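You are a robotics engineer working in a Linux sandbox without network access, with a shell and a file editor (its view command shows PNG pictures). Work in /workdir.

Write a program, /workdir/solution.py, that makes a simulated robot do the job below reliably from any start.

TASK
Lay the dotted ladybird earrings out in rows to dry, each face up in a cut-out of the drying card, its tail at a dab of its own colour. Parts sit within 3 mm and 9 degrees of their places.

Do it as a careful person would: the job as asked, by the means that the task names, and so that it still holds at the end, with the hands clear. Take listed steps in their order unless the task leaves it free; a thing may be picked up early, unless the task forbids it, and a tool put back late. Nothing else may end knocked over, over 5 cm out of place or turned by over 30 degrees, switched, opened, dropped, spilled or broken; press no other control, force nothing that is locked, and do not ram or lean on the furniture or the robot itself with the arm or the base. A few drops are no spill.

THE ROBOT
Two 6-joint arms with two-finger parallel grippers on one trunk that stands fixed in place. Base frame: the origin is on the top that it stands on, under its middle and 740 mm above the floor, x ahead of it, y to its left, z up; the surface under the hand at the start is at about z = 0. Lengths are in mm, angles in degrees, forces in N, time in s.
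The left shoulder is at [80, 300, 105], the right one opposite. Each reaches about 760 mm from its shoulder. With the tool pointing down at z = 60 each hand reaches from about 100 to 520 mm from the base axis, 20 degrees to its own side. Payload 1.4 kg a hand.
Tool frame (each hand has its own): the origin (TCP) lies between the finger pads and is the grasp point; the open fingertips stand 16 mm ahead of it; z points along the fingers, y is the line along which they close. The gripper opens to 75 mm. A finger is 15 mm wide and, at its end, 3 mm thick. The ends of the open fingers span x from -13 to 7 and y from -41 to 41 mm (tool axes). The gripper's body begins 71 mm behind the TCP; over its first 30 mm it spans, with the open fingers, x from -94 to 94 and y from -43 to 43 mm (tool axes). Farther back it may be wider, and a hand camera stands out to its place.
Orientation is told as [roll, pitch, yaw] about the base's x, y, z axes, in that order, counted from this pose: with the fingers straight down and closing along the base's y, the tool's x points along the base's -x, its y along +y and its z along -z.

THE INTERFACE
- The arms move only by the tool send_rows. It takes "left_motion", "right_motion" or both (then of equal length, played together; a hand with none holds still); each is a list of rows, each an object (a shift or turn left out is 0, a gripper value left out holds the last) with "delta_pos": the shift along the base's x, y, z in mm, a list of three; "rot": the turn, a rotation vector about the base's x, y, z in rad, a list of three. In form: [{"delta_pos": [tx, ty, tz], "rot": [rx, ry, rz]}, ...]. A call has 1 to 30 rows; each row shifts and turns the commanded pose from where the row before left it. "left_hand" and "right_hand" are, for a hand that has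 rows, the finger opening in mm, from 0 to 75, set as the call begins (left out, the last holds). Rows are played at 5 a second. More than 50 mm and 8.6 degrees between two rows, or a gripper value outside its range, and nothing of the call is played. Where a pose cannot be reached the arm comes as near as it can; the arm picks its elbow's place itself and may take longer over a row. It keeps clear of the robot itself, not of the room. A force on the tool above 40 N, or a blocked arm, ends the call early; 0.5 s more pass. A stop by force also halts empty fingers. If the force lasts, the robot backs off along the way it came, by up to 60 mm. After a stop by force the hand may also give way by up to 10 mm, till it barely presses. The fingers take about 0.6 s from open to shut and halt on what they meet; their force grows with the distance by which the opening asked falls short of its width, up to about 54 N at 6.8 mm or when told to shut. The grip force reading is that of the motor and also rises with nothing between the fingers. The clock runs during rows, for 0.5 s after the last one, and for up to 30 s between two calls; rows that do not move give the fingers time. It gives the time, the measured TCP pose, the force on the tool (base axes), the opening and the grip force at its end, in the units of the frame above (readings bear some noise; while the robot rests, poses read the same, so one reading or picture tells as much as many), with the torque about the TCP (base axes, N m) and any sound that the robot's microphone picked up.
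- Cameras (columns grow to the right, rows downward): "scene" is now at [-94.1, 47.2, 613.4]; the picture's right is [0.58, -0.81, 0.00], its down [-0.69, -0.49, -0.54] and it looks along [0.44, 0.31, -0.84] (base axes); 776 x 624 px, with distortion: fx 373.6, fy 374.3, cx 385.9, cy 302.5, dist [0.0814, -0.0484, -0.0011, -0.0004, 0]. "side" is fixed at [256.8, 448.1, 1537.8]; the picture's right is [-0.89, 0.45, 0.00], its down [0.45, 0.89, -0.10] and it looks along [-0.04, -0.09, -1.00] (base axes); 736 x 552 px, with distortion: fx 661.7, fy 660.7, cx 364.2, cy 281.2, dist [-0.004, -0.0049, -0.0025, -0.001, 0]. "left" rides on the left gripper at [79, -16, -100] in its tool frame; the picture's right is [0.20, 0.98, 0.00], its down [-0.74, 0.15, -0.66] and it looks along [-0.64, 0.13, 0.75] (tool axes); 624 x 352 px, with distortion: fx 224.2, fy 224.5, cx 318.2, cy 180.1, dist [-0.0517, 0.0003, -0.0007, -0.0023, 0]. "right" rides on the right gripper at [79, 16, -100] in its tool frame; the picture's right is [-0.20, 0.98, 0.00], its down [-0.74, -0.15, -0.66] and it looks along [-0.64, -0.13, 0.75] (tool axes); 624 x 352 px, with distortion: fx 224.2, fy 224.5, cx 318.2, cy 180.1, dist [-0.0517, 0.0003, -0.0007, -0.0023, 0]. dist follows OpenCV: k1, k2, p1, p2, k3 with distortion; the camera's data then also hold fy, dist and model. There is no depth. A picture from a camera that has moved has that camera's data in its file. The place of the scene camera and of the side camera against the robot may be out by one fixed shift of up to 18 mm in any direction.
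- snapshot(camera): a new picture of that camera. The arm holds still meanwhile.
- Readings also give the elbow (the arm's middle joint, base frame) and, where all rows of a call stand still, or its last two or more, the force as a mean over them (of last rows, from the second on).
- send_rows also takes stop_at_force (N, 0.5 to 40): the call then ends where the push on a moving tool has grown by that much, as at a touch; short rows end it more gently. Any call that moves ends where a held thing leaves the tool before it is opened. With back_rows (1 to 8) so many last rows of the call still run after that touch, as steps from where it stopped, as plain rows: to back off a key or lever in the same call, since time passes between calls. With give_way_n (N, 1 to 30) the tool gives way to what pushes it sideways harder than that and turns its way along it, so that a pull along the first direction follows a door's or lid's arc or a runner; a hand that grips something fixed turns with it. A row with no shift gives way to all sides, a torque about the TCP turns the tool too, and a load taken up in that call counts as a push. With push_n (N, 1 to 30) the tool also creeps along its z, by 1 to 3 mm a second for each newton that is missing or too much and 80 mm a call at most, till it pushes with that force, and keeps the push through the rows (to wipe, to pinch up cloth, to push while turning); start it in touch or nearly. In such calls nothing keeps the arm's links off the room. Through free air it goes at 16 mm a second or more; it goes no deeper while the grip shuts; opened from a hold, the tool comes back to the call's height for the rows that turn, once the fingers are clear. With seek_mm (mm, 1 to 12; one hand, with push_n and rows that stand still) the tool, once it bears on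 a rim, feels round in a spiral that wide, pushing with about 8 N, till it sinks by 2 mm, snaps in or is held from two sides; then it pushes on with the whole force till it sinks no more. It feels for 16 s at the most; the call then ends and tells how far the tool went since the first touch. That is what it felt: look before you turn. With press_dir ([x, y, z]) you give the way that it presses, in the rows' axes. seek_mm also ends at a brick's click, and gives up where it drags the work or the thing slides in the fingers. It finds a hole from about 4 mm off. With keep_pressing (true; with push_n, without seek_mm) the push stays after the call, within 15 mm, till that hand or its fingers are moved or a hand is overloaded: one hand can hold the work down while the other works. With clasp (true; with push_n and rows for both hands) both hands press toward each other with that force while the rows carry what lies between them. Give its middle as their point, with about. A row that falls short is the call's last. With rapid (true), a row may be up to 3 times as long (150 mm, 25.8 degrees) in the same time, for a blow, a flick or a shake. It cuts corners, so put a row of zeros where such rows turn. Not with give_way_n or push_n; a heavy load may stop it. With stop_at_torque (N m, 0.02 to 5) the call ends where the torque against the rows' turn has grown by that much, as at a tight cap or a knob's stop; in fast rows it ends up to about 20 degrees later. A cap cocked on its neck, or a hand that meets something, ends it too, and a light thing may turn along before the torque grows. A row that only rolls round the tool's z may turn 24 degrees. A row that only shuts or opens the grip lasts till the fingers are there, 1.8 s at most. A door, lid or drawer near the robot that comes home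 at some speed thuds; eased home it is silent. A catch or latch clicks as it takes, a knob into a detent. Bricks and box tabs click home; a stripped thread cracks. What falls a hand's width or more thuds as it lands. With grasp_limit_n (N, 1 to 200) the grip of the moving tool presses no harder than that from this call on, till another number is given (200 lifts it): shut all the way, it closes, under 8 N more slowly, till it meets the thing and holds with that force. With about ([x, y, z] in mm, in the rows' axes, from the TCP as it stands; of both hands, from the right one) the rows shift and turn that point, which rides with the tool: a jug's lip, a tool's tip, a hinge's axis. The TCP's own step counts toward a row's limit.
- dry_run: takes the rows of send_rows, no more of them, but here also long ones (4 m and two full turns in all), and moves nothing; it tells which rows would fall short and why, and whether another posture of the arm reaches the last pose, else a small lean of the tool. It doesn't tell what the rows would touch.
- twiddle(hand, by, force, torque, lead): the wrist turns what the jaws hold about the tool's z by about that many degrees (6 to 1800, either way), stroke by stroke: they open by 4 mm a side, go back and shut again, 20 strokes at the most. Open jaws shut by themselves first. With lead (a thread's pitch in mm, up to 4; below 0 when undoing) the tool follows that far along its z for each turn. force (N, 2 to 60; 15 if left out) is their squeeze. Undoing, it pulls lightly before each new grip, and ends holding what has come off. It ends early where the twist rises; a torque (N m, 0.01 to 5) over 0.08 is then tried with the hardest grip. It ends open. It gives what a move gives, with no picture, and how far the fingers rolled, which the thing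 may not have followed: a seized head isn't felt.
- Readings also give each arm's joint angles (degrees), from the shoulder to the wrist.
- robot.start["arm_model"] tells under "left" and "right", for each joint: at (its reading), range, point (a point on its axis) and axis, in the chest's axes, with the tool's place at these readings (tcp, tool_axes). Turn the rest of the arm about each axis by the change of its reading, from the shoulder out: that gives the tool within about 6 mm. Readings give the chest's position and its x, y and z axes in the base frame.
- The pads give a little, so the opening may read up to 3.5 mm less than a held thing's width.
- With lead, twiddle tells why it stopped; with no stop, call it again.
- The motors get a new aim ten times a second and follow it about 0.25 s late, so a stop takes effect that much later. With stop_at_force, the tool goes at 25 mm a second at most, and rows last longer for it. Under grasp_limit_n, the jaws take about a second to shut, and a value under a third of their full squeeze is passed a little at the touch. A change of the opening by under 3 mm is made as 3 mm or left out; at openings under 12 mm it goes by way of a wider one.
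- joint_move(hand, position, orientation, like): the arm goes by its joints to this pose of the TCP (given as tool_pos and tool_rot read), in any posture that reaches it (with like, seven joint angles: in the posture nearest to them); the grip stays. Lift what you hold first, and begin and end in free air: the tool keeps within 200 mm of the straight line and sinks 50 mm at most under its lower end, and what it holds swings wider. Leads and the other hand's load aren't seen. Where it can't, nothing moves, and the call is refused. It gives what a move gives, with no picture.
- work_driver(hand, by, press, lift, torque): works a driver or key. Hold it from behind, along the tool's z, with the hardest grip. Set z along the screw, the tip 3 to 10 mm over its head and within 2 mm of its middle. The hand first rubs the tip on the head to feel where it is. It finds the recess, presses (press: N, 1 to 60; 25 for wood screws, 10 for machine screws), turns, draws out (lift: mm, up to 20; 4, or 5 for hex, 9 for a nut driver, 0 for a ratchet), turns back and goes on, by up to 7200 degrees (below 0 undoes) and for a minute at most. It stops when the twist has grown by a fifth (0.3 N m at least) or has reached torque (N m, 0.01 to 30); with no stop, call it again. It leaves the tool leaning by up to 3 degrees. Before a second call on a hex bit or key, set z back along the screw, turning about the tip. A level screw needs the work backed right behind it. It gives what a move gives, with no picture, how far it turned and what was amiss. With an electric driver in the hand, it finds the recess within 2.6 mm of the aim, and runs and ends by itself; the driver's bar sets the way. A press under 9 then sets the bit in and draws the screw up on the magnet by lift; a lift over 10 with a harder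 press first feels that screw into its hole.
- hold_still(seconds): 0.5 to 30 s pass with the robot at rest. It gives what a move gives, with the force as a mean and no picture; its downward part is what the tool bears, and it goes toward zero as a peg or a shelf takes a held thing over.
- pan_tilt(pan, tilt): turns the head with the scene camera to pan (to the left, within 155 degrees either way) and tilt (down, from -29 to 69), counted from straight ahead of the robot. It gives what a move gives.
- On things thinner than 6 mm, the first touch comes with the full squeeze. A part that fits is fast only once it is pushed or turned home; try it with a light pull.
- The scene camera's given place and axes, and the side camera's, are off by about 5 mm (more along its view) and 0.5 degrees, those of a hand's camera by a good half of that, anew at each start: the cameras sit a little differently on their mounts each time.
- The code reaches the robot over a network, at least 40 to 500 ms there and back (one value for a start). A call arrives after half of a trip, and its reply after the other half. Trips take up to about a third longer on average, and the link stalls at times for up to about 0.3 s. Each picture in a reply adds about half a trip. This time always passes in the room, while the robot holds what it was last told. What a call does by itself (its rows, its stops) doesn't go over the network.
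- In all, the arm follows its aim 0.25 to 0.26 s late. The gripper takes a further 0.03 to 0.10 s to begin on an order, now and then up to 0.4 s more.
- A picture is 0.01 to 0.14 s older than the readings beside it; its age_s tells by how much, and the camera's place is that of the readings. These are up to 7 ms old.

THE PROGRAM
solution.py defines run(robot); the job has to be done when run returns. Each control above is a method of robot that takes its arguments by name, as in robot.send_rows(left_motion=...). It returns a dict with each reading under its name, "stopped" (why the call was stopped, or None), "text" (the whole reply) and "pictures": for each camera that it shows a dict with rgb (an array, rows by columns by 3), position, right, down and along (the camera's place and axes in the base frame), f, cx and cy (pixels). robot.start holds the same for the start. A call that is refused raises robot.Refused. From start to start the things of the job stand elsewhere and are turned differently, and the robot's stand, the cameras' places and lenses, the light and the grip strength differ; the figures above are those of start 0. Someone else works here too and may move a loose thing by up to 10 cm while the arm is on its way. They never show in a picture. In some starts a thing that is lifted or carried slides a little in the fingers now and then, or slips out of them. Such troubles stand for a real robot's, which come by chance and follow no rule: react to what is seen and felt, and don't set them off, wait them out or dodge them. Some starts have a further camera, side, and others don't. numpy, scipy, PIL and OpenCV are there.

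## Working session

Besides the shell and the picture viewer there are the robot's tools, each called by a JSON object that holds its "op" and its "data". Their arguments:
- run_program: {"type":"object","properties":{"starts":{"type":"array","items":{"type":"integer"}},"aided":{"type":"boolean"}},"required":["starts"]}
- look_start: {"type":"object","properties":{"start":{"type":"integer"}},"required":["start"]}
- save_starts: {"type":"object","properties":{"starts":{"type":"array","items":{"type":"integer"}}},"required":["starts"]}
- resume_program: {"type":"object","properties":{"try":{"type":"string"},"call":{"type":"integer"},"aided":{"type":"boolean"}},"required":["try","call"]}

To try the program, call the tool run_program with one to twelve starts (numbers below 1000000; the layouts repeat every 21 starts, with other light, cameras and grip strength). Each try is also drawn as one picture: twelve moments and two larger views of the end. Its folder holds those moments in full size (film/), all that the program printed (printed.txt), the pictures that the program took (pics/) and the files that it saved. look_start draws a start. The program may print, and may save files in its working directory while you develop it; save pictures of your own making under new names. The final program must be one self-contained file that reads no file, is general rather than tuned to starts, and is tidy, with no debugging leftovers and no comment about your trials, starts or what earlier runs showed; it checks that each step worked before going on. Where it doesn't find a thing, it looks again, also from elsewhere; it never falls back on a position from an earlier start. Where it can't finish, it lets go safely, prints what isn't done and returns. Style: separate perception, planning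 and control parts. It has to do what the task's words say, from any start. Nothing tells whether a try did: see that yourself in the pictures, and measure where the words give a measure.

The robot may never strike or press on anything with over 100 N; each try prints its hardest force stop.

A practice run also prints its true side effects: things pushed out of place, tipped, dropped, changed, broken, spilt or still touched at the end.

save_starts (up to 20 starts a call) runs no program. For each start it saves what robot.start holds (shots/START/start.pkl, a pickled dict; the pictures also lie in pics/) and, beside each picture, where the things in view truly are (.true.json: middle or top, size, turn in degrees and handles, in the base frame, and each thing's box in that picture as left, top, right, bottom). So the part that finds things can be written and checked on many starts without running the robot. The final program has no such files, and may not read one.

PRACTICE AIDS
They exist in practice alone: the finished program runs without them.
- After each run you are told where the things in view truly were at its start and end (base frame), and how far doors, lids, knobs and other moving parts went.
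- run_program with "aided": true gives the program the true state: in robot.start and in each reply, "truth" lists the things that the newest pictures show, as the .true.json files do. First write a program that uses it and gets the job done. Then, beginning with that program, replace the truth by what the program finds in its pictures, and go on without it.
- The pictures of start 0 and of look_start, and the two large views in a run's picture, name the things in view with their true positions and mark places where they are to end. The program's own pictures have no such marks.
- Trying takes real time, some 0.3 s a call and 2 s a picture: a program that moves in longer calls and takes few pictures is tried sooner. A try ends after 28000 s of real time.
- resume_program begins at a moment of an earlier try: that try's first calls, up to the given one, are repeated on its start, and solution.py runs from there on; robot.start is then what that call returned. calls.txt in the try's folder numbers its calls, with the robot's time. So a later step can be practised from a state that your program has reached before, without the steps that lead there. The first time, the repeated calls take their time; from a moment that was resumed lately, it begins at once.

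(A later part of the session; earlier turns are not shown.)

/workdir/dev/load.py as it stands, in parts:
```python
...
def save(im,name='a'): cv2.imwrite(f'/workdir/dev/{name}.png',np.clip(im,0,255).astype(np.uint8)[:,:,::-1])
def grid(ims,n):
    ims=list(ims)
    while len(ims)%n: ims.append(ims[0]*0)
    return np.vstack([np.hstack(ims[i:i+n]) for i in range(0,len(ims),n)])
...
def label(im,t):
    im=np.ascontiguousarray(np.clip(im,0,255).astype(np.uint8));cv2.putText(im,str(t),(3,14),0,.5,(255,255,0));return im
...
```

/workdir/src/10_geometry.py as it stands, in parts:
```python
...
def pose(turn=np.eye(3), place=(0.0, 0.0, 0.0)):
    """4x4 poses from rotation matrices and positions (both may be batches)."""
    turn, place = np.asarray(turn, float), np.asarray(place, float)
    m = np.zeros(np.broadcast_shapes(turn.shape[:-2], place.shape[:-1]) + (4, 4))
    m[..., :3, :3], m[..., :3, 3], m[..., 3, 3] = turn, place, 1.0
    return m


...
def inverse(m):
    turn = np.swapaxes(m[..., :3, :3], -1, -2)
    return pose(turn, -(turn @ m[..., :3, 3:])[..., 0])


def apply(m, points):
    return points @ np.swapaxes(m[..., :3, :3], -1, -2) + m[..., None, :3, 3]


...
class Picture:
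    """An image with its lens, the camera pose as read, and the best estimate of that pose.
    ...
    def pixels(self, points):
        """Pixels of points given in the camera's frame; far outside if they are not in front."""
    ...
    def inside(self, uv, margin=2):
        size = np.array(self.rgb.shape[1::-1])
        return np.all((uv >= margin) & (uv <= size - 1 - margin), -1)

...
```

```bash
cd /workdir; cat > dev/follow.py <<'E'
import sys, json
exec(open('/workdir/dev/load.py').read())
d=sys.argv[1]; P=np.array([[float(v) for v in sys.argv[2].split(',')]]); half=float(sys.argv[3]); lo,hi=[int(v) for v in sys.argv[4].split('-')]; cams=sys.argv[5].split(',')
fs=sorted(glob.glob(f'/workdir/runs/{d}/pics/*.png'),key=lambda f:int(f.split('/')[-1].split('_')[0]))
T=[]
for f in fs:
    n,cam=f.split('/')[-1][:-4].split('_'); n=int(n)
    if cam not in cams or not lo<=n<=hi: continue
    data=json.load(open(f[:-4]+'.json'));data['rgb']=cv2.imread(f)[:,:,::-1];p=Picture(data)
    c=apply(inverse(p.pose),P);uv=p.pixels(c)
    if not p.inside(uv,5)[0] or (cam!='scene' and np.linalg.norm(c)>330): continue
    if cam=='scene':
        if abs(uv[0,0]-388)>250: continue
        r=half*p.focal[0]/c[0,2];k=160/r;M=np.array([[k,0,160-k*uv[0,0]],[0,k,120-k*uv[0,1]]]);im=cv2.warpAffine(p.rgb,M,(320,240),flags=cv2.INTER_CUBIC)
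    else: im=cv2.resize(p.rgb,(400,226),interpolation=cv2.INTER_AREA)
    T.append(label(im,n))
print(len(T)); save(grid(T[:28],5 if cams==['scene'] else 4))
E
python3 dev/follow.py 032_start182 540,735,5 130 0-3000 scene
```

```text
32
```

View /workdir/dev/a.png

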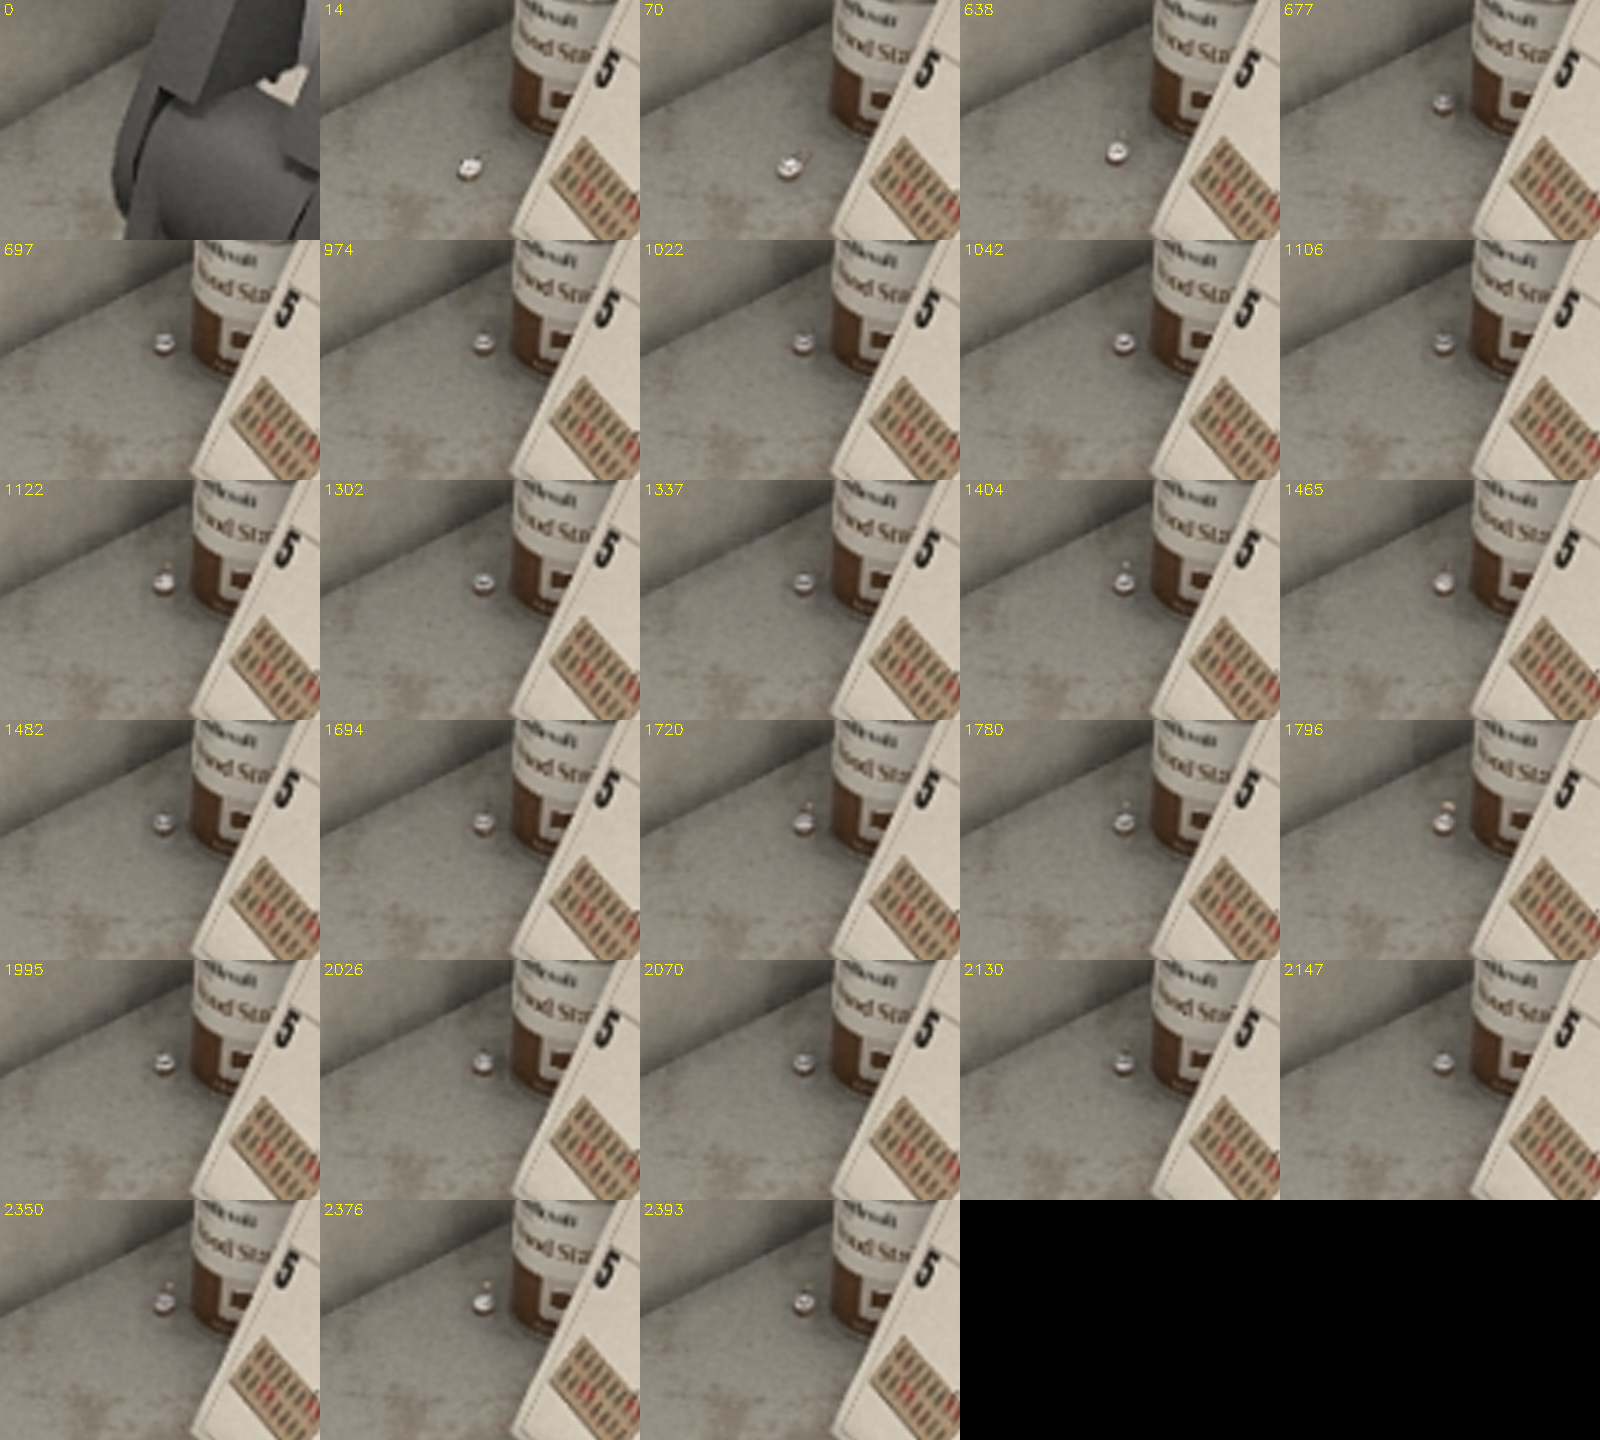

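```bash
cd /workdir; python3 dev/follow.py 032_start182 520,715,5 130 560-740 left; ls runs/032_start182/pics | grep png | sort -n | awk -F_ '$1>560 && $1<740' | tr '\n' ' '; sed -n 565,660p runs/032_start182/calls.txt | tr '\n' ';'
```

```text
10
562_left.png 564_left.png 566_left.png 569_left.png 572_left.png 576_left.png 582_left.png 590_left.png 593_left.png 596_left.png 599_left.png 601_left.png 603_left.png 605_left.png 607_left.png 609_left.png 613_left.png 617_left.png 621_left.png 628_left.png 638_scene.png 640_scene.png 642_scene.png 648_left.png 651_left.png 654_left.png 657_left.png 667_left.png 677_scene.png 679_scene.png 681_scene.png 687_left.png 690_left.png 697_scene.png 699_scene.png 701_scene.png 706_left.png 709_left.png 712_left.png 715_left.png 718_left.png 721_left.png 725_left.png 728_left.png 733_left.png 736_left.png 739_left.png 565 818.6 s dry_run;566 825.2 s send_rows;567 826.9 s send_rows;568 826.9 s snapshot;569 827.7 s dry_run;570 834.3 s send_rows;571 835.5 s send_rows;572 835.6 s snapshot;573 836.0 s dry_run;574 839.2 s send_rows;575 840.4 s send_rows;576 842.4 s send_rows;577 844.2 s send_rows;578 845.2 s send_rows;579 845.3 s snapshot;580 846.8 s send_rows;581 848.6 s send_rows;582 852.0 s send_rows;583 852.2 s dry_run;584 858.2 s send_rows;585 863.4 s send_rows;586 864.5 s joint_move;587 866.8 s pan_tilt;588 866.9 s snapshot;589 868.6 s pan_tilt;590 868.7 s snapshot;591 870.5 s pan_tilt;592 870.5 s snapshot;593 874.9 s joint_move;594 880.1 s send_rows;595 880.4 s dry_run;596 887.0 s send_rows;597 888.8 s send_rows;598 888.9 s snapshot;599 889.3 s dry_run;600 891.7 s send_rows;601 891.8 s snapshot;602 892.1 s dry_run;603 894.5 s send_rows;604 894.6 s snapshot;605 895.4 s dry_run;606 902.0 s send_rows;607 902.1 s snapshot;608 902.4 s dry_run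;609 905.8 s send_rows;610 907.0 s send_rows;611 908.2 s send_rows;612 909.6 s send_rows;613 910.8 s send_rows;614 912.6 s send_rows;615 914.4 s send_rows;616 915.4 s send_rows;617 915.5 s snapshot;618 917.0 s send_rows;619 918.4 s send_rows;620 921.6 s send_rows;621 921.8 s dry_run;622 928.2 s send_rows;623 933.4 s send_rows;624 934.5 s joint_move;625 936.8 s pan_tilt;626 936.9 s snapshot;627 938.6 s pan_tilt;628 938.7 s snapshot;629 940.5 s pan_tilt;630 940.5 s snapshot;631 944.8 s joint_move;632 950.0 s send_rows;633 950.3 s dry_run;634 956.9 s send_rows;635 958.7 s send_rows;636 958.8 s snapshot;637 959.1 s dry_run;638 961.5 s send_rows;639 961.6 s snapshot;640 962.1 s dry_run;641 968.8 s send_rows;642 971.0 s send_rows;643 976.4 s send_rows;644 977.5 s joint_move;645 979.7 s pan_tilt;646 979.8 s snapshot;647 981.6 s pan_tilt;648 981.7 s snapshot;649 983.4 s pan_tilt;650 983.5 s snapshot;651 988.1 s joint_move;652 993.3 s send_rows;653 993.4 s dry_run;654 996.6 s send_rows;655 996.7 s snapshot;656 997.1 s dry_run;657 999.7 s send_rows;658 999.8 s snapshot;659 1000.1 s dry_run;660 1002.7 s send_rows;
```

View /workdir/dev/a.png

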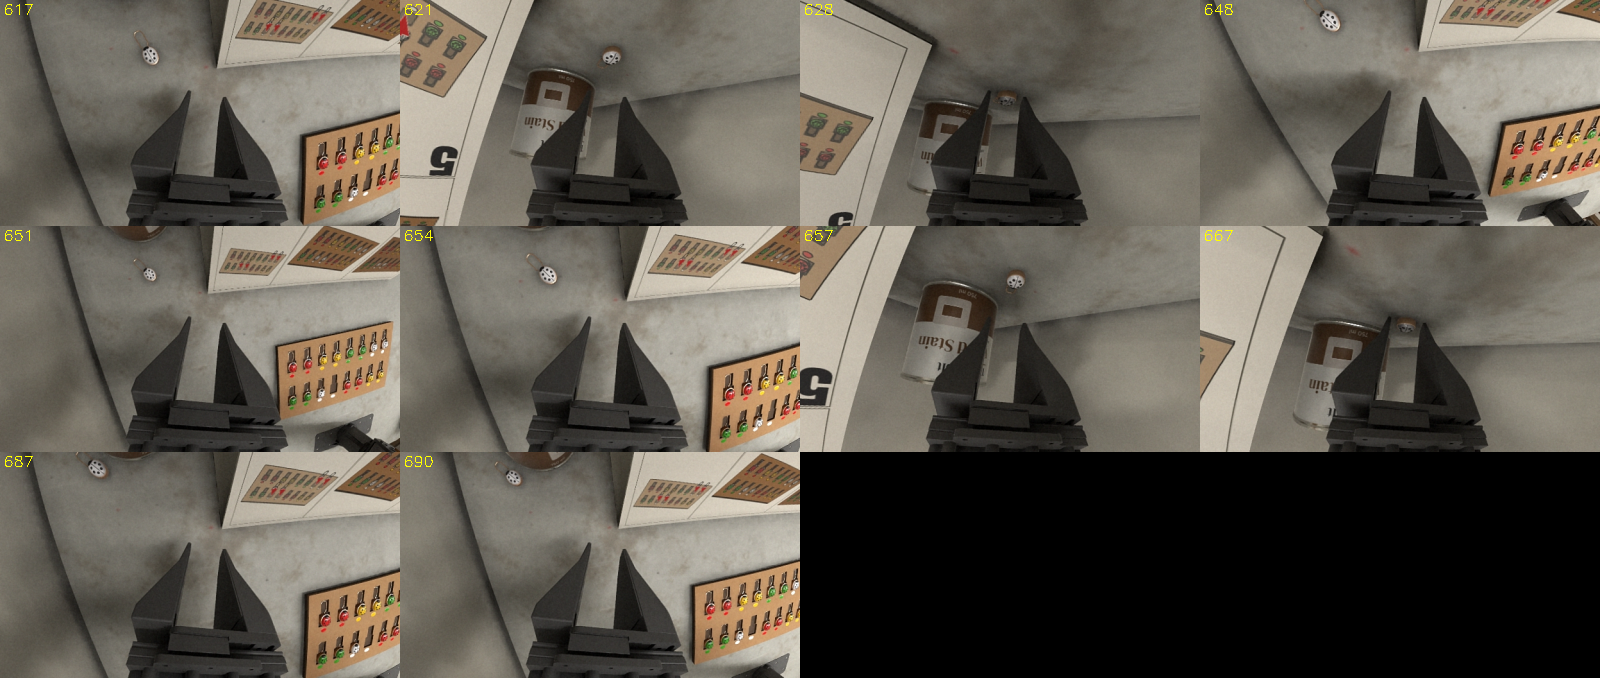

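```bash
cd /workdir; cat src/60_control.py; cat dev/trace.py
```

```text
# ======================================================================================
# Control
# ======================================================================================

class Setback(Exception):
    """A step didn't work out."""


class Unreachable(Setback):
    """A move was left out, as the arm can't make it."""


class Halted(Setback):
    """A move ended early."""


class Blocked(Halted):
    """A move ended early on meeting something or on losing what was held."""


class Arm:
    """Moves one arm to true poses, making up for the friction in its joints.

    A joint follows its command only once that is ahead by more than its lag; with the command
    midway between the two lags it rests without creeping.
    """

    LAG = rad(np.array([[-0.68, -1.6, -1.05, -0.78, -0.8, -0.62], [0.68, 1.05, 1.05, 0.78, 0.8, 0.62]]))
    PULSE_GAIN = np.array([0.85, 0.9, 0.95, 0.42, 0.48, 0.48])
    PULSE_SCATTER = rad(np.array([0.12, 0.2, 0.2, 0.1, 0.06, 0.09]))
    ROW_SHIFT, ROW_TURN, CALL_ROWS = 45.0, rad(8), 30

    def __init__(self, robot, hand):
        self.robot, self.hand = robot, hand
        self.model = ArmModel(robot.start, hand)
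        self.kinematics = self.model.kinematics
        self.lag = self.LAG.copy()
        self.parked = self.calibrated = False
        self.held = None                      # the pose, in the tool frame, of the earring in the fingers
        self.refused = []                     # the postures that dry runs have refused
        self.note(robot.start)
        self.start_from(self.read)

    def start_from(self, joints):
        """Take it that the robot counts the next rows from this posture."""
        self.command, self.sent = joints, self.kinematics.tool(joints)

    def note(self, reply):
        self.read = self.kinematics.joints(read_tool(reply, self.hand))
        self.opening = reply[self.hand + "_opening"]

    @property
    def links(self):
        return self.model.links(self.read, self.command)

    @property
    def tool(self):
        return self.model.tool(self.links)

    def look(self):
        """A picture from the hand's camera, with its true pose."""
        picture = Picture(self.robot.snapshot(camera=self.hand)["pictures"][self.hand])
        self.read = self.kinematics.joints(picture.read_pose @ inverse(self.model.read_mount))
        picture.pose = self.tool @ self.model.mount
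        picture.hidden = hand_cover(self.model.mount, self.opening)
        return picture

    def rows(self, commands):
        """The rows that lead on through these commands, and the tool pose at which they end.

        The robot rounds each row, so they are rounded here and each makes up for the one before.
        """
        rows, sent = [], self.sent
        for tool in self.kinematics.tool(commands):
            shift, turn = (tool - sent)[:3, 3].round(1), pose_step(tool @ inverse(sent))[3:].round(4)
            sent = pose(Rotation.from_rotvec(turn).as_matrix() @ sent[:3, :3], sent[:3, 3] + shift)
            rows.append({"delta_pos": shift.tolist(), "rot": turn.tolist()})
        return {self.hand + "_motion": rows}, sent

    def subdivided(self, commands):
        """These joint commands, within the joints' ranges and with more between those too far apart for a row."""
        steps, last = [], self.command
        for command in np.clip(commands, self.kinematics.low + rad(0.5), self.kinematics.high - rad(0.5)):
            ends = self.kinematics.tool(np.array([last, command]))
            step = pose_step(inverse(ends[0]) @ ends[1])
            count = int(max(np.linalg.norm(step[:3]) / self.ROW_SHIFT, np.linalg.norm(step[3:]) / self.ROW_TURN)) + 1
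            steps += list(np.linspace(last, command, count + 1)[1:])
            last = command
        return np.array(steps)

    def rehearse(self, commands):
        """Try these joint commands in a dry run, and note where it refuses them."""
        commands = commands[np.unique(np.linspace(0, len(commands) - 1, self.CALL_ROWS).round().astype(int))]
        reply = self.robot.dry_run(**self.rows(commands)[0])
        short = re.search(r"would fall short\D*(\d+)", reply["text"])
        if short:
            self.refused.append(commands[:max(int(short[1]), 1)][-1])
            raise Unreachable("the arm would fall short")

    def play(self, commands, opening=None, rehearse=False):
        """Send the rows for these joint commands, after a dry run if asked."""
        if not np.isfinite(commands).all():
            raise Unreachable("the pose is out of reach")
        fingers = {} if opening is None else {self.hand + "_hand": float(opening)}
        commands = self.subdivided(commands)
        if rehearse:
            self.rehearse(commands)
        for part in np.split(commands, range(self.CALL_ROWS, len(commands), self.CALL_ROWS)):
            motion, sent = self.rows(part)
            reply = self.robot.send_rows(**motion, **fingers)
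            self.command, self.sent = part[-1], sent
            self.note(reply)
            if reply["stopped"] or "out of reach" in reply["text"]:
                self.start_from(self.read)
                raise Blocked(reply["stopped"]) if reply["stopped"] else Halted("the arm fell short")

    def follow(self, path, opening=None, rehearse=False):
        """Go through these link angles, one a row, and come to rest at the last."""
        start, middle = self.links, self.lag.mean(0)
        steps = np.diff(np.vstack([start, path]), axis=0)
        ways = np.where(np.abs(steps) > rad(0.01), np.sign(steps), 0)
        commands = path + middle + ways * (self.lag[1] - middle)
        self.play([*commands, *[commands[-1]] * 3, path[-1] + middle], opening, rehearse)
        self.learn(ways[-1], self.links - path[-1], 0.25)

    def glide(self, links, opening=None):
        """Turn all joints evenly to these link angles."""
        self.follow(evenly(self.kinematics, np.linspace(self.links, links, 40)), opening)

    def slide(self, tool, rehearse=False):
        """Go along a straight line to a true tool pose, slowly enough for the wrist to keep up."""
        start = self.tool
        way = pose_step(inverse(start) @ tool)
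        count = int(max(np.linalg.norm(way[:3]) / 4, np.linalg.norm(way[3:]) / rad(2))) + 1
        self.follow(self.model.solve(start @ step_pose(np.arange(1, count + 1)[:, None] / count * way)),
                    rehearse=rehearse)

    def swing(self, joints):
        """Go by the joints to a posture that lies in the arm's own plane, straight ahead."""
        tool = self.kinematics.tool(joints)
        turn = Rotation.from_matrix(tool[:3, :3] @ TOOL_DOWN).as_euler("xyz", degrees=True)
        shoulder, elbow, pitch = np.degrees(joints[1:4]).tolist()
        self.robot.joint_move(hand=self.hand, position=tool[:3, 3].tolist(), orientation=turn.tolist(),
                              like=[0.0, shoulder, 0.0, elbow, pitch, 90.0, 0.0])
        self.read = joints
        self.start_from(joints)

    def park(self):
        """From HOME, raise the arm out of the scene camera's view of the table."""
        self.glide(UPRIGHT)
        self.swing(PARK)
        self.parked = True

    def unpark(self):
        self.swing(UPRIGHT)
        self.parked = False
        self.glide(HOME)

    def pulse(self, step):
        """Move the links by a small step, with one row beyond their lags."""
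        start, middle = self.links, self.lag.mean(0)
        lag, half = self.lag[1] - middle, np.abs(step) / self.PULSE_GAIN / 2
        height = np.sign(step) * (lag + half + np.sqrt(half * (half + 2 * lag)))
        self.play([start + middle + height] + [start + middle + step] * 2)
        self.learn(np.sign(step), (self.links - start - step) / self.PULSE_GAIN, 0.2)

    def learn(self, ways, overshoot, rate):
        """Adjust the lags of the joints that moved by how far they overshot."""
        for side, way in enumerate((-1, 1)):
            lag = self.lag[side] - rate * (ways == way) * np.clip(overshoot, -rad(0.8), rad(0.8))
            self.lag[side] = np.clip(lag, self.LAG[side] - rad(0.5), self.LAG[side] + rad(0.5))

    def miss(self, links, grip, goal):
        """The shift and turn, in the goal's axes, by which the frame grip of the tool misses its goal."""
        return pose_step(inverse(goal) @ self.model.tool(links) @ grip)

    def fine_step(self, grip, goal, tolerance):
        """The step of those joints that promise to bring the miss down farthest.

        Height weighs extra, or a miss in it just beyond the tolerance would never be worth a step.
        """
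        trials = self.links + np.vstack([np.zeros(6), 1e-4 * np.eye(6)])
        misses = self.miss(trials, grip, goal) / tolerance * (1, 1, 1.45, 1, 1, 1)
        effects = (misses[1:] - misses[0]).T / 1e-4
        scatter = ((effects * self.PULSE_SCATTER) ** 2).sum(0)
        best = (np.inf, None)
        for code in range(1, 64):
            used = (code >> np.arange(6)) & 1 > 0
            step = np.zeros(6)
            step[used] = np.linalg.lstsq(effects[:, used], -misses[0], rcond=None)[0]
            cost = ((misses[0] + effects @ step) ** 2).sum() + scatter[used].sum()
            best = min(best, (cost, step), key=lambda entry: entry[0])
        return best[1] * min(1.0, rad(2.5) / max(np.abs(best[1]).max(), 1e-9))

    def settle(self, aim, tolerance, tries):
        """Pulse a frame of the tool to its goal, both as aim gives them; returns the last miss in
        units of the tolerance, which is eased for the later tries."""
        for attempt in range(tries + 1):
            grip, goal = aim()
            miss = np.abs(self.miss(self.links, grip, goal) / tolerance).max()
            if miss <= max(1.0, 0.5 + attempt / tries) or attempt == tries:
                return miss
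            self.pulse(self.fine_step(grip, goal, tolerance))

    def touch_down(self, tool, press=4.0, tries=4):
        """Sink straight to a true tool pose and on, until the fingertips rest on something."""
        lag = self.lag.copy()
        for _ in range(tries):
            tool = raised(tool, -press)
            try:
                self.slide(tool)
            except Blocked:
                return
            self.lag = lag.copy()
            if self.tool[2, 3] - tool[2, 3] > 0.6 * press:
                self.play([self.links + lag.mean(0)] * 2)
                return
        raise Setback("nothing to rest the fingers on")

    def scrape(self, shift, press=1.0):
        """Draw the fingertips along what they rest on."""
        lag = self.lag.copy()
        self.slide(pose(place=(*shift, -press)) @ self.tool)
        self.lag = lag

    def set_fingers(self, opening):
        self.play([self.command] * 3, opening)


# ---- development only ----
import pickle, time, traceback
np.set_printoptions(suppress=True, linewidth=190, precision=2)
LOG, TR, T0, ST = [], open("trace.txt", "w"), time.time(), dict(call=0, pic=0, t=0, depth=0, truth=None, job=None)
KK = np.array([1, 1, 1, 57.3, 57.3, 57.3])
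def tr(*a):
    print("%4d p%3d %5.0fs" % (ST["call"], ST["pic"], ST["t"]), " " * ST["depth"], *a, file=TR, flush=True)
def fp(m): return "(%.0f %.0f %.0f %.0f°)" % (*m[:3, 3], np.degrees(yaw_of(m)))
def show(x):
    if isinstance(x, Arm): return x.hand
    if isinstance(x, Earring): return "%s%s%s h%d" % (COLOURS[x.colour], fp(x.place), "c" * x.checked, x.handled)
    if isinstance(x, EarringFit): return "fit p%.2f s%.2f c%d" % (x.pattern, x.score, x.colour)
    if isinstance(x, Transfer):
        m = x.grasp[:3, :3] @ TOOL_DOWN
        return "T[%s %s(%.0f,%.0f) cost %.1f slot %s spot %s]" % (x.arm.hand, "DRAG" if x.dragged else "g", np.degrees(np.arctan2(-m[0, 1], m[1, 1])), np.degrees(np.arctan2(-m[2, 0], m[2, 2])), x.cost, x.slot, x.spot is not None and fp(x.spot))
    if isinstance(x, np.ndarray) and x.shape == (4, 4): return fp(x)
    if isinstance(x, Picture): return "pic"
    if isinstance(x, float): return "%.2f" % x
    if isinstance(x, Exception): return repr(x)
    if isinstance(x, (list, tuple)) and len(x) < 6: return "[" + ",".join(show(y) for y in x) + "]"
    return str(x)[:60] if not callable(x) else "fn"
def wrap(owner, name, before=True, after=False):
    f = getattr(owner, name) if owner else globals()[name]
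    def g(*a, **k):
        args = a[1:] if owner else a
        if before: tr(name, *map(show, args))
        ST["depth"] += 1; t = time.process_time()
        try: r = f(*a, **k)
        except Exception as e:
            tr("!", name, repr(e)); raise
        finally: ST["depth"] -= 1
        if after: tr(name, "->", show(r), "%.1fs" % (time.process_time() - t))
        return r
    if owner: setattr(owner, name, g)
    else: globals()[name] = g
for n in "survey inspect pick drag seat put_down empty_hand search check_card calibrate lay_out look_round".split(): wrap(Job, n)
wrap(Planner, "transfer", False, True)
_is = Scene.is_seated
def is_(self, p, card, slot):
    r = _is(self, p, card, slot); tr("is_seated ->", r, "slot", slot, "par %.2f %.2f" % self.parallax(slot), np.array(self.sightings[slot][-1:])); return r
Scene.is_seated = is_
_scan = Scene.scan
def scan(self, p, place):
    n = len(self.loose); _scan(self, p, place); tr("scan", place.round(), [show(e) for e in self.loose[n:]])
Scene.scan = scan
_fe = Scene.find_earring
def fe(self, p, e):
    t = time.process_time(); r = _fe(self, p, e); tr("find_earring ->", r, show(e), "%.1fs" % (time.process_time() - t)); return r
Scene.find_earring = fe
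_settle = Arm.settle
def settle(self, aim, tol, tries):
    ms = []
    def aim2():
        grip, goal = aim(); ms.append(self.miss(self.links, grip, goal)); return grip, goal
    try: return _settle(self, aim2, tol, tries)
    finally:
        LOG.append(("settle", ST["call"], ms))
        if ms: tr("settle", len(ms) - 1, ms[0] * KK, ms[-1] * KK)
Arm.settle = settle
_held = fit_held
def fit_held(p, mount, held, colour):
    r = _held(p, mount, held, colour); d = None if r is None else pose_step(inverse(held) @ r) * KK
    LOG.append(("held", ST["pic"], held, r))
    if d is None or abs(d[:2]).max() > .6 or abs(d[5]) > 2: tr("held change", d)
    return r
_cal = ArmModel.calibrate
def cal(self, views, card, tips=None):
    r = _cal(self, views, card, tips)
    if tips is not None: tr("cal", r, (self.numbers - self.USUAL) / self.SPREAD); LOG.append(("cal", ST["pic"], views, card, tips, self.numbers))
    return r
ArmModel.calibrate = cal
_sv = Scene.survey
def sv(self, pics, extra):
    _sv(self, pics, extra); tr("card", fp(self.card), "dabs", "".join("rygw?"[d] for d in self.dabs), "walls", np.array(self.room.walls), "loose", len(self.loose), " ".join("%s%.0f,%.0f" % ("rygw"[e.colour], *e.place[:2, 3]) for e in self.loose))
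Scene.survey = sv
_bal = Scene.balance
def bal(self, p, cam):
    _bal(self, p, cam); job = ST["job"]
    LOG.append(("pic", ST["pic"], dict(call=ST["call"], cam=cam, pose=p.pose, read_pose=p.read_pose, neutral=p.neutral, focal=p.focal, centre=p.centre, dist=p.dist, card=self.card, filled=self.filled.copy(), votes=self.votes.copy(), head=self.head.numbers,
        loose=[(e.place, e.colour, e.checked, e.handled) for e in self.loose], truth=ST["truth"],
        arms=[dict(read=a.read, command=a.command, numbers=a.model.numbers, held=a.held, opening=a.opening, parked=a.parked, calibrated=a.calibrated) for a in job.arms])))
Scene.balance = bal
_init = Job.__init__
def init(self, robot): ST["job"] = self; _init(self, robot)
Job.__init__ = init
CAP = 1400
class Proxy:
    def __init__(self, robot): self.robot, self.start, self.Refused = robot, robot.start, robot.Refused; ST["truth"] = robot.start.get("truth")
    def __getattr__(self, name):
        def call(**k):
            if ST["call"] > CAP: raise KeyboardInterrupt("cap")
            r = getattr(self.robot, name)(**k); ST["call"] += 1; ST["t"] = r.get("t", ST["t"])
            if r.get("pictures"): ST["pic"] += 1; ST["truth"] = r.get("truth")
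            if r.get("stopped") or "out of reach" in r["text"] or "fall short" in r["text"]: tr("REPLY", name, r["text"] if name == "dry_run" else (r.get("stopped"), [l for l in r["text"].split("\n") if "force" in l or "reach" in l]))
            if name == "send_rows": LOG.append(("move", ST["call"], {a: b for a, b in r.items() if a not in ("text", "truth", "pictures")}, [a.command for a in ST["job"].arms]))
            if "sound" in r["text"] or "heard" in r["text"]: tr("SOUND", [l for l in r["text"].split("\n") if "sound" in l or "heard" in l])
            return r
        return call
_run = run
def run(robot):
    LOG.append(("start", robot.start))
    try: _run(Proxy(robot))
    except BaseException: tr(traceback.format_exc()); print(traceback.format_exc()[-400:] if ST["call"] <= CAP else "CAP")
    finally:
        pickle.dump(LOG, open("log.pkl", "wb")); t = open("trace.txt").read()
        print("calls", ST["call"], "pics", ST["pic"], "real %.0f s" % (time.time() - T0), "cpu %.0f" % time.process_time(), {k: t.count(" " + k + " ") for k in ("pick", "drag", "seat", "put_down", "empty_hand", "search", "calibrate")})
```

```bash
cd /workdir; ls dev dev/sets | head -120; cat src/45_scene.py; sed -n '/^    def refine/,$p' src/30_earring.py
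```

```text
dev:
a.png
after.pkl
before.pkl
build.sh
cal_005_start15.pkl
cal_006_start15.pkl
caps.pkl
dry.pkl
dry2.pkl
e1.py
e10.py
e11.py
e12.py
e13.py
e14.py
e15.py
e16.py
e2.pkl
e2.py
e20.py
e21.py
e22.py
e23.py
e3.py
e30.py
e31.py
e4.py
e5.py
e6.py
e7.py
e8.py
e9.py
ed.py
ends.py
ends2.py
ends3.py
exp_head.py
f1.py
f2.py
fing.pkl
fingfit.pkl
follow.py
h1.py
h10.py
h11.py
h12.py
h2.py
h3.py
h4.py
h5.py
h6.py
h7.py
h8.py
h9.py
handsdf.npy
k1.py
k10.py
k11.py
k12.py
k13.py
k14.py
k15.py
k16.py
k17.py
k18.py
k19.py
k2.py
k20.py
k21.py
k22.py
k3.py
k4.py
k5.py
k6.py
k7.py
k8.py
k9.py
lib0.py
lint.py
load.py
m0.png
m1.png
m1.py
m2.png
m2.py
m3.png
mkset.py
mont.py
n1.py
n10.py
n11.py
n2.py
n3.py
n4.py
n5.py
n6.py
n7.py
n8.py
n9.pkl
n9.py
old
p1.py
p10.py
p2.py
p3.py
p4.py
p5.py
p6.py
p7.py
p8.py
p9.py
poses.pkl
pulses.pkl
q1.py
q2.py
q3.py
q4.py
q5.py
r1.py


# ======================================================================================
# Perception: what is known of the scene
# ======================================================================================

SEATS = pose(place=SLOT_TAILS + (12.15, 0.0, -SLOT_DEPTH))
SEAT_PLAY = np.array([2.0, 2.0, rad(4)])
NECK = np.array([14.0, 0.0, HOOK_HEIGHT])
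NECK_PLAY = 0.85              # the neck lies higher than this where the hook rests on the card's top


@dataclass(eq=False)
class Earring:
    """An earring that isn't seated yet."""
    place: np.ndarray
    colour: int
    checked: bool = False     # whether a hand's camera has shown how it lies
    handled: int = 0


class Scene:
    """The card, the earrings and the room, kept up to date from pictures."""

    def __init__(self):
        self.card = self.room = self.unseen = None
        self.head = HeadModel()
        self.votes = np.zeros((len(DABS), len(COLOURS)))
        self.filled = np.zeros(len(DABS), bool)
        self.sightings = [[] for _ in DABS]   # for each cut-out: slopes of sight, and where the neck seemed to lie
        self.loose, self.false_spots, self.neutrals = [], [], {}

    @property
    def dabs(self):
        return np.where(self.votes.any(1), self.votes.argmax(1), -1)

    @property
    def seated(self):
        return self.card @ SEATS[self.filled]

    def open_slots(self, colour):
        return np.flatnonzero((self.dabs == colour) & ~self.filled)

    def from_card(self, points):
        return to_box(apply(inverse(self.card), np.atleast_2d(points))[..., :2], CARD_HALF)

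    def resting(self, m):
        """The level pose on the table or on the card below this pose."""
        return levelled(m, CARD_TOP if self.from_card(m[:3, 3])[0] < 0 else 0.0)

    def others(self, earring=None):
        """The poses of all known earrings but this one."""
        return np.array([other.place for other in self.loose if other is not earring]
                        + list(self.seated)).reshape(-1, 4, 4)

    def count_dabs(self, picture, seen):
        read = read_dabs(picture, seen)
        shown = np.flatnonzero((read >= 0) & ~self.filled)
        self.votes[shown, read[shown]] += 1

    def balance(self, picture, camera):
        """Set the picture's neutral colour from the bare table in it, else from the camera's last picture."""
        colour = table_colour(picture, self.card)
        if colour is not None:
            self.neutrals[camera] = colour
        picture.neutral = self.neutrals.get(camera, picture.neutral)

    def find_card(self, pictures):
        """Search scene pictures of the whole table for the card; returns whether it was found."""
        rough = search_card(pictures, (280.0, 0.0), (220.0, 620.0), rad(np.arange(0, 360, 4)))
        fits = [(settle_card(with_domes(picture, rough @ SEATS[self.filled]), inverse(picture.pose) @ rough, self.dabs),
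                 picture) for picture in pictures]
        fits = sorted(((fit, picture) for fit, picture in fits if fit and fit.count > 120 and fit.share > 0.5),
                      key=lambda entry: -entry[0].count)
        if not fits:
            return False
        fit, picture = fits[0]
        if self.card is None:
            self.head.calibrate([(each.read_pose, other.seen) for other, each in fits
                                 if apart(each.pose @ other.seen, picture.pose @ fit.seen) < 30])
        card = levelled(self.head.camera(picture.read_pose) @ fit.seen, CARD_TOP)
        if self.card is None or not same_place(card, self.card):
            self.card = card
        self.count_dabs(picture, fit.seen)
        return True

    def survey(self, pictures, extra):
        """Map the room and list the earrings from scene pictures; the extra ones only add earrings."""
        for picture in [*pictures, *extra]:
            picture.pose = self.head.camera(picture.read_pose)
        tops = [TopView(group, TABLE_MIDDLE, TABLE_HALF, 2.5, 3.0) for group in (pictures, extra) if group]
        spots = [spot for top in tops for spot in find_spots(top) if lies_on_table(top, spot[0])]
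        eye = np.mean([each.pose[:3, 3] for each in pictures], 0)
        self.room = Room(tops[0], eye, self.card, [place for place, _ in spots])
        self.unseen = ~np.any([ndimage.binary_erosion(top.valid, iterations=4) for top in tops], 0)
        self.add_spots(spots)

    def add_spots(self, spots):
        """List the spots on the table that no known earring accounts for."""
        for place, colour in spots:
            here = flat_pose(*place[:2], 0.0)
            listed = np.array([*self.others(), *self.false_spots]).reshape(-1, 4, 4)
            if self.room.is_table(place) and self.from_card(place)[0] > 4 and np.all(apart(listed, here) > 20):
                self.loose.append(Earring(here, int(colour)))

    def trusted(self, picture, fit, expected=False):
        """Whether a fit of the card is good; the dabs have to confirm it, unless it is clear and as expected."""
        if fit is None or fit.count < 70 or fit.share < 0.5:
            return False
        clear = expected and fit.count > 120 and fit.share > 0.7
        return dab_votes(picture, fit.seen, self.dabs) >= (0 if clear else 2)

    def sight_card(self, picture, search):
        """The card's pose in the frame of a hand's camera whose own pose is only roughly known, or None."""
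        card = self.card
        if search:
            card = search_card([picture], card[:2, 3], (60.0, 60.0), yaw_of(card) + rad(np.arange(-10, 11, 2)))
        fit = settle_card(with_domes(picture, self.seated), inverse(picture.pose) @ card, self.dabs)
        if not self.trusted(picture, fit) or fit.count < 130:
            return None
        self.count_dabs(picture, fit.seen)
        return fit.seen

    def track_card(self, picture, held=None):
        """The card's pose as a hand's picture shows it near its last place; None if it isn't there."""
        picture = with_domes(picture, [*self.seated] + ([] if held is None else [held]))
        seen = inverse(picture.pose) @ self.card
        fit = fit_card(picture, seen, (8, 6, 4, 2.5, 2))
        if not self.trusted(picture, fit, expected=True):
            fit = settle_card(picture, seen, self.dabs)
            if not self.trusted(picture, fit):
                return None
        self.card = levelled(picture.pose @ fit.seen, CARD_TOP)
        return picture.pose @ fit.seen

    def unlisted(self, picture, middle, spare=None):
        """Yield the fits of the earrings in a hand's picture that aren't listed, or are the spare one;
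        those nearest to middle, a pose, come first."""
        top = TopView([picture], middle[:2, 3], (140.0, 140.0), 2.0, middle[2, 3] + 5)
        known = [*self.others(spare), *self.card @ pose(place=DABS)]
        guesses = [(self.resting(pose(place=place)), colour) for place, colour in find_spots(top)
                   if self.room.is_table(place) and apart(np.array(known), pose(place=place)).min() > 9]
        if spare is not None:
            guesses.append((spare.place, spare.colour))
        for guess, colour in sorted(guesses, key=lambda entry: apart(entry[0], middle))[:8]:
            fit = fit_lying(picture, guess, colour, 6)
            if fit and np.all(apart(self.others(spare), picture.pose @ fit.seen) > 12):
                yield fit

    def find_earring(self, picture, earring):
        """Bring an earring's pose up to date from a hand's picture; returns whether it was found."""
        earring.checked = False
        for fit in self.unlisted(picture, earring.place, earring):
            place = self.resting(picture.pose @ fit.seen)
            if fit.colour == earring.colour or apart(place, earring.place) < 15:
                earring.place, earring.colour, earring.checked = place, fit.colour, True
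                break
        return earring.checked

    def scan(self, picture, place):
        """List the earrings that a hand's picture shows round a place."""
        for fit in self.unlisted(picture, self.resting(pose(place=place))):
            self.loose.append(Earring(self.resting(picture.pose @ fit.seen), fit.colour))

    def reopen(self, slot):
        """Count a cut-out as open, and have it looked at for what may lie there."""
        self.filled[slot] = False
        self.loose.append(Earring(self.resting(self.card @ SEATS[slot]), self.dabs[slot]))

    def slot_under(self, earring):
        """The open cut-out of its colour in or on which an earring lies, or None."""
        return next((slot for slot in self.open_slots(earring.colour)
                     if apart(self.card @ SEATS[slot], earring.place) < 8), None)

    def is_seated(self, picture, card, slot):
        """Whether a picture, which shows the card at this pose, and the earlier ones of a cut-out
        show an earring lying right down in it."""
        seat = card @ SEATS[slot]
        fit = fit_lying(picture, seat, self.dabs[slot], 4, rad(np.arange(-10, 11, 5)))
        if fit is None:
            return False
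        camera = inverse(seat) @ picture.pose
        lying, slope = camera @ fit.seen, sight_slope(camera, NECK)
        if np.all(np.abs(slope) < (0.9, 0.45)):
            self.sightings[slot].append(np.r_[slope, apply(lying, NECK[None])[0, :2]])
        return np.all(np.abs(pose_step(lying)[[0, 1, 5]]) < SEAT_PLAY) and self.parallax(slot)[1] < NECK_PLAY

    def parallax(self, slot):
        """How unlike the views of a cut-out have been, and how far above its floor they put the earring's neck."""
        sightings = np.reshape(self.sightings[slot] or np.zeros(4), (-1, 4))
        slopes, places = np.split(sightings - sightings.mean(0), 2, 1)
        spread = np.linalg.norm(slopes)
        return spread, (slopes * places).sum() / max(spread, 0.3) ** 2

    def new_slope(self, slot):
        """A slope of sight along a cut-out, from the end that it has been seen from least."""
        return self.card[:2, 0] * (-0.45 if sum(each[0] for each in self.sightings[slot]) > 0 else 0.45)


def same_place(a, b, shift=8.0, turn=rad(2.5)):
    return apart(a, b) < shift and abs(wrapped(yaw_of(a) - yaw_of(b))) < turn


def fit_held(picture, mount, held, colour):
    """Refine a held earring's pose in the tool frame; None if it doesn't show there."""
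    seen = inverse(mount) @ held
    fit = EarringView(picture, seen, colour).refine(seen, (3, 1, 0, 0, 0, rad(8)))
    return mount @ fit.seen if fit.sound else None
    def refine(self, seen, spread):
        """Climb to the best pose; spread says how freely each of its six numbers may change."""
        rng, spread = np.random.default_rng(0), np.asarray(spread, float)
        visible, mean = self.visible(seen), np.zeros(6)
        cover = np.diag(np.minimum(spread, [0.8] * 3 + [rad(3)] * 3) ** 2)
        for _ in range(10):
            steps = rng.multivariate_normal(mean, cover, 200)
            scores = self.evidence(seen @ step_pose(mean), steps - mean, visible) @ self.WEIGHTS
            scores -= 0.004 * ((steps / np.maximum(spread, 1e-6)) ** 2).sum(1)
            best = steps[np.argsort(-scores)[:30]]
            cover = (best - mean).T @ (best - mean) / len(best)
            mean = best.mean(0)
        return self.judge(seen @ step_pose(mean))

    def judge(self, seen):
        """How well an earring at this pose matches the picture, and in what colour."""
        visible = self.visible(seen)
        evidence = self.evidence(seen, np.zeros((1, 6)), visible)[0]
        points = visible[0] if len(visible[0]) else DOME
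        rgb = np.median(sample(self.picture.rgb, self.picture.pixels(apply(seen, points))), 0)
        colour = np.linalg.norm(hue_of(rgb / self.picture.neutral) - PAINT_HUES, axis=1).argmin()
        return EarringFit(seen, int(colour), evidence[0], evidence @ self.WEIGHTS)


def fit_lying(picture, guess, colour, reach=5, yaws=rad(np.arange(0, 360, 6))):
    """Fit an earring that lies flat and face up near guess, a level pose.

    None if none shows there, or if the place is seen too nearly edge on.
    """
    seen = inverse(picture.pose) @ guess
    eye = inverse(seen)[:3, 3]
    if eye[2] < 0.37 * np.linalg.norm(eye) or not picture.inside(picture.pixels(apply(seen, DOME_MIDDLE[None])), 8)[0]:
        return None
    view = EarringView(picture, seen, colour)
    fits = [view.refine(start, (5, 5, 0, 0, 0, rad(20))) for start in view.search(seen, reach, yaws)]
    return max((fit for fit in fits if fit.sound and fit.colour == colour),
               key=lambda fit: fit.score, default=None)
```

```bash
cd /workdir; cat > dev/z182.py <<'E'
exec(open('/workdir/dev/load.py').read())
T=[]
for n in (621,628,657,667):
    f=f'/workdir/runs/032_start182/pics/{n}_left.png';data=json.load(open(f[:-4]+'.json'));data['rgb']=cv2.imread(f)[:,:,::-1];p=Picture(data)
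    print(n,p.pose[:3,3],p.pose[:3,2])
    T.append(label(cv2.resize(p.rgb[60:200,230:410]*1.5,None,fx=4.4,fy=4.4,interpolation=cv2.INTER_CUBIC),n))
save(grid(T,2))
E
python3 dev/z182.py
```

```text
621 [403.6 614.3  91.2] [ 0.74  0.65 -0.2 ]
628 [396.8 612.   50.5] [ 0.74  0.64 -0.21]
657 [426.1 618.   92.6] [ 0.71  0.68 -0.19]
667 [420.2 616.3  46.8] [ 0.71  0.68 -0.19]
```

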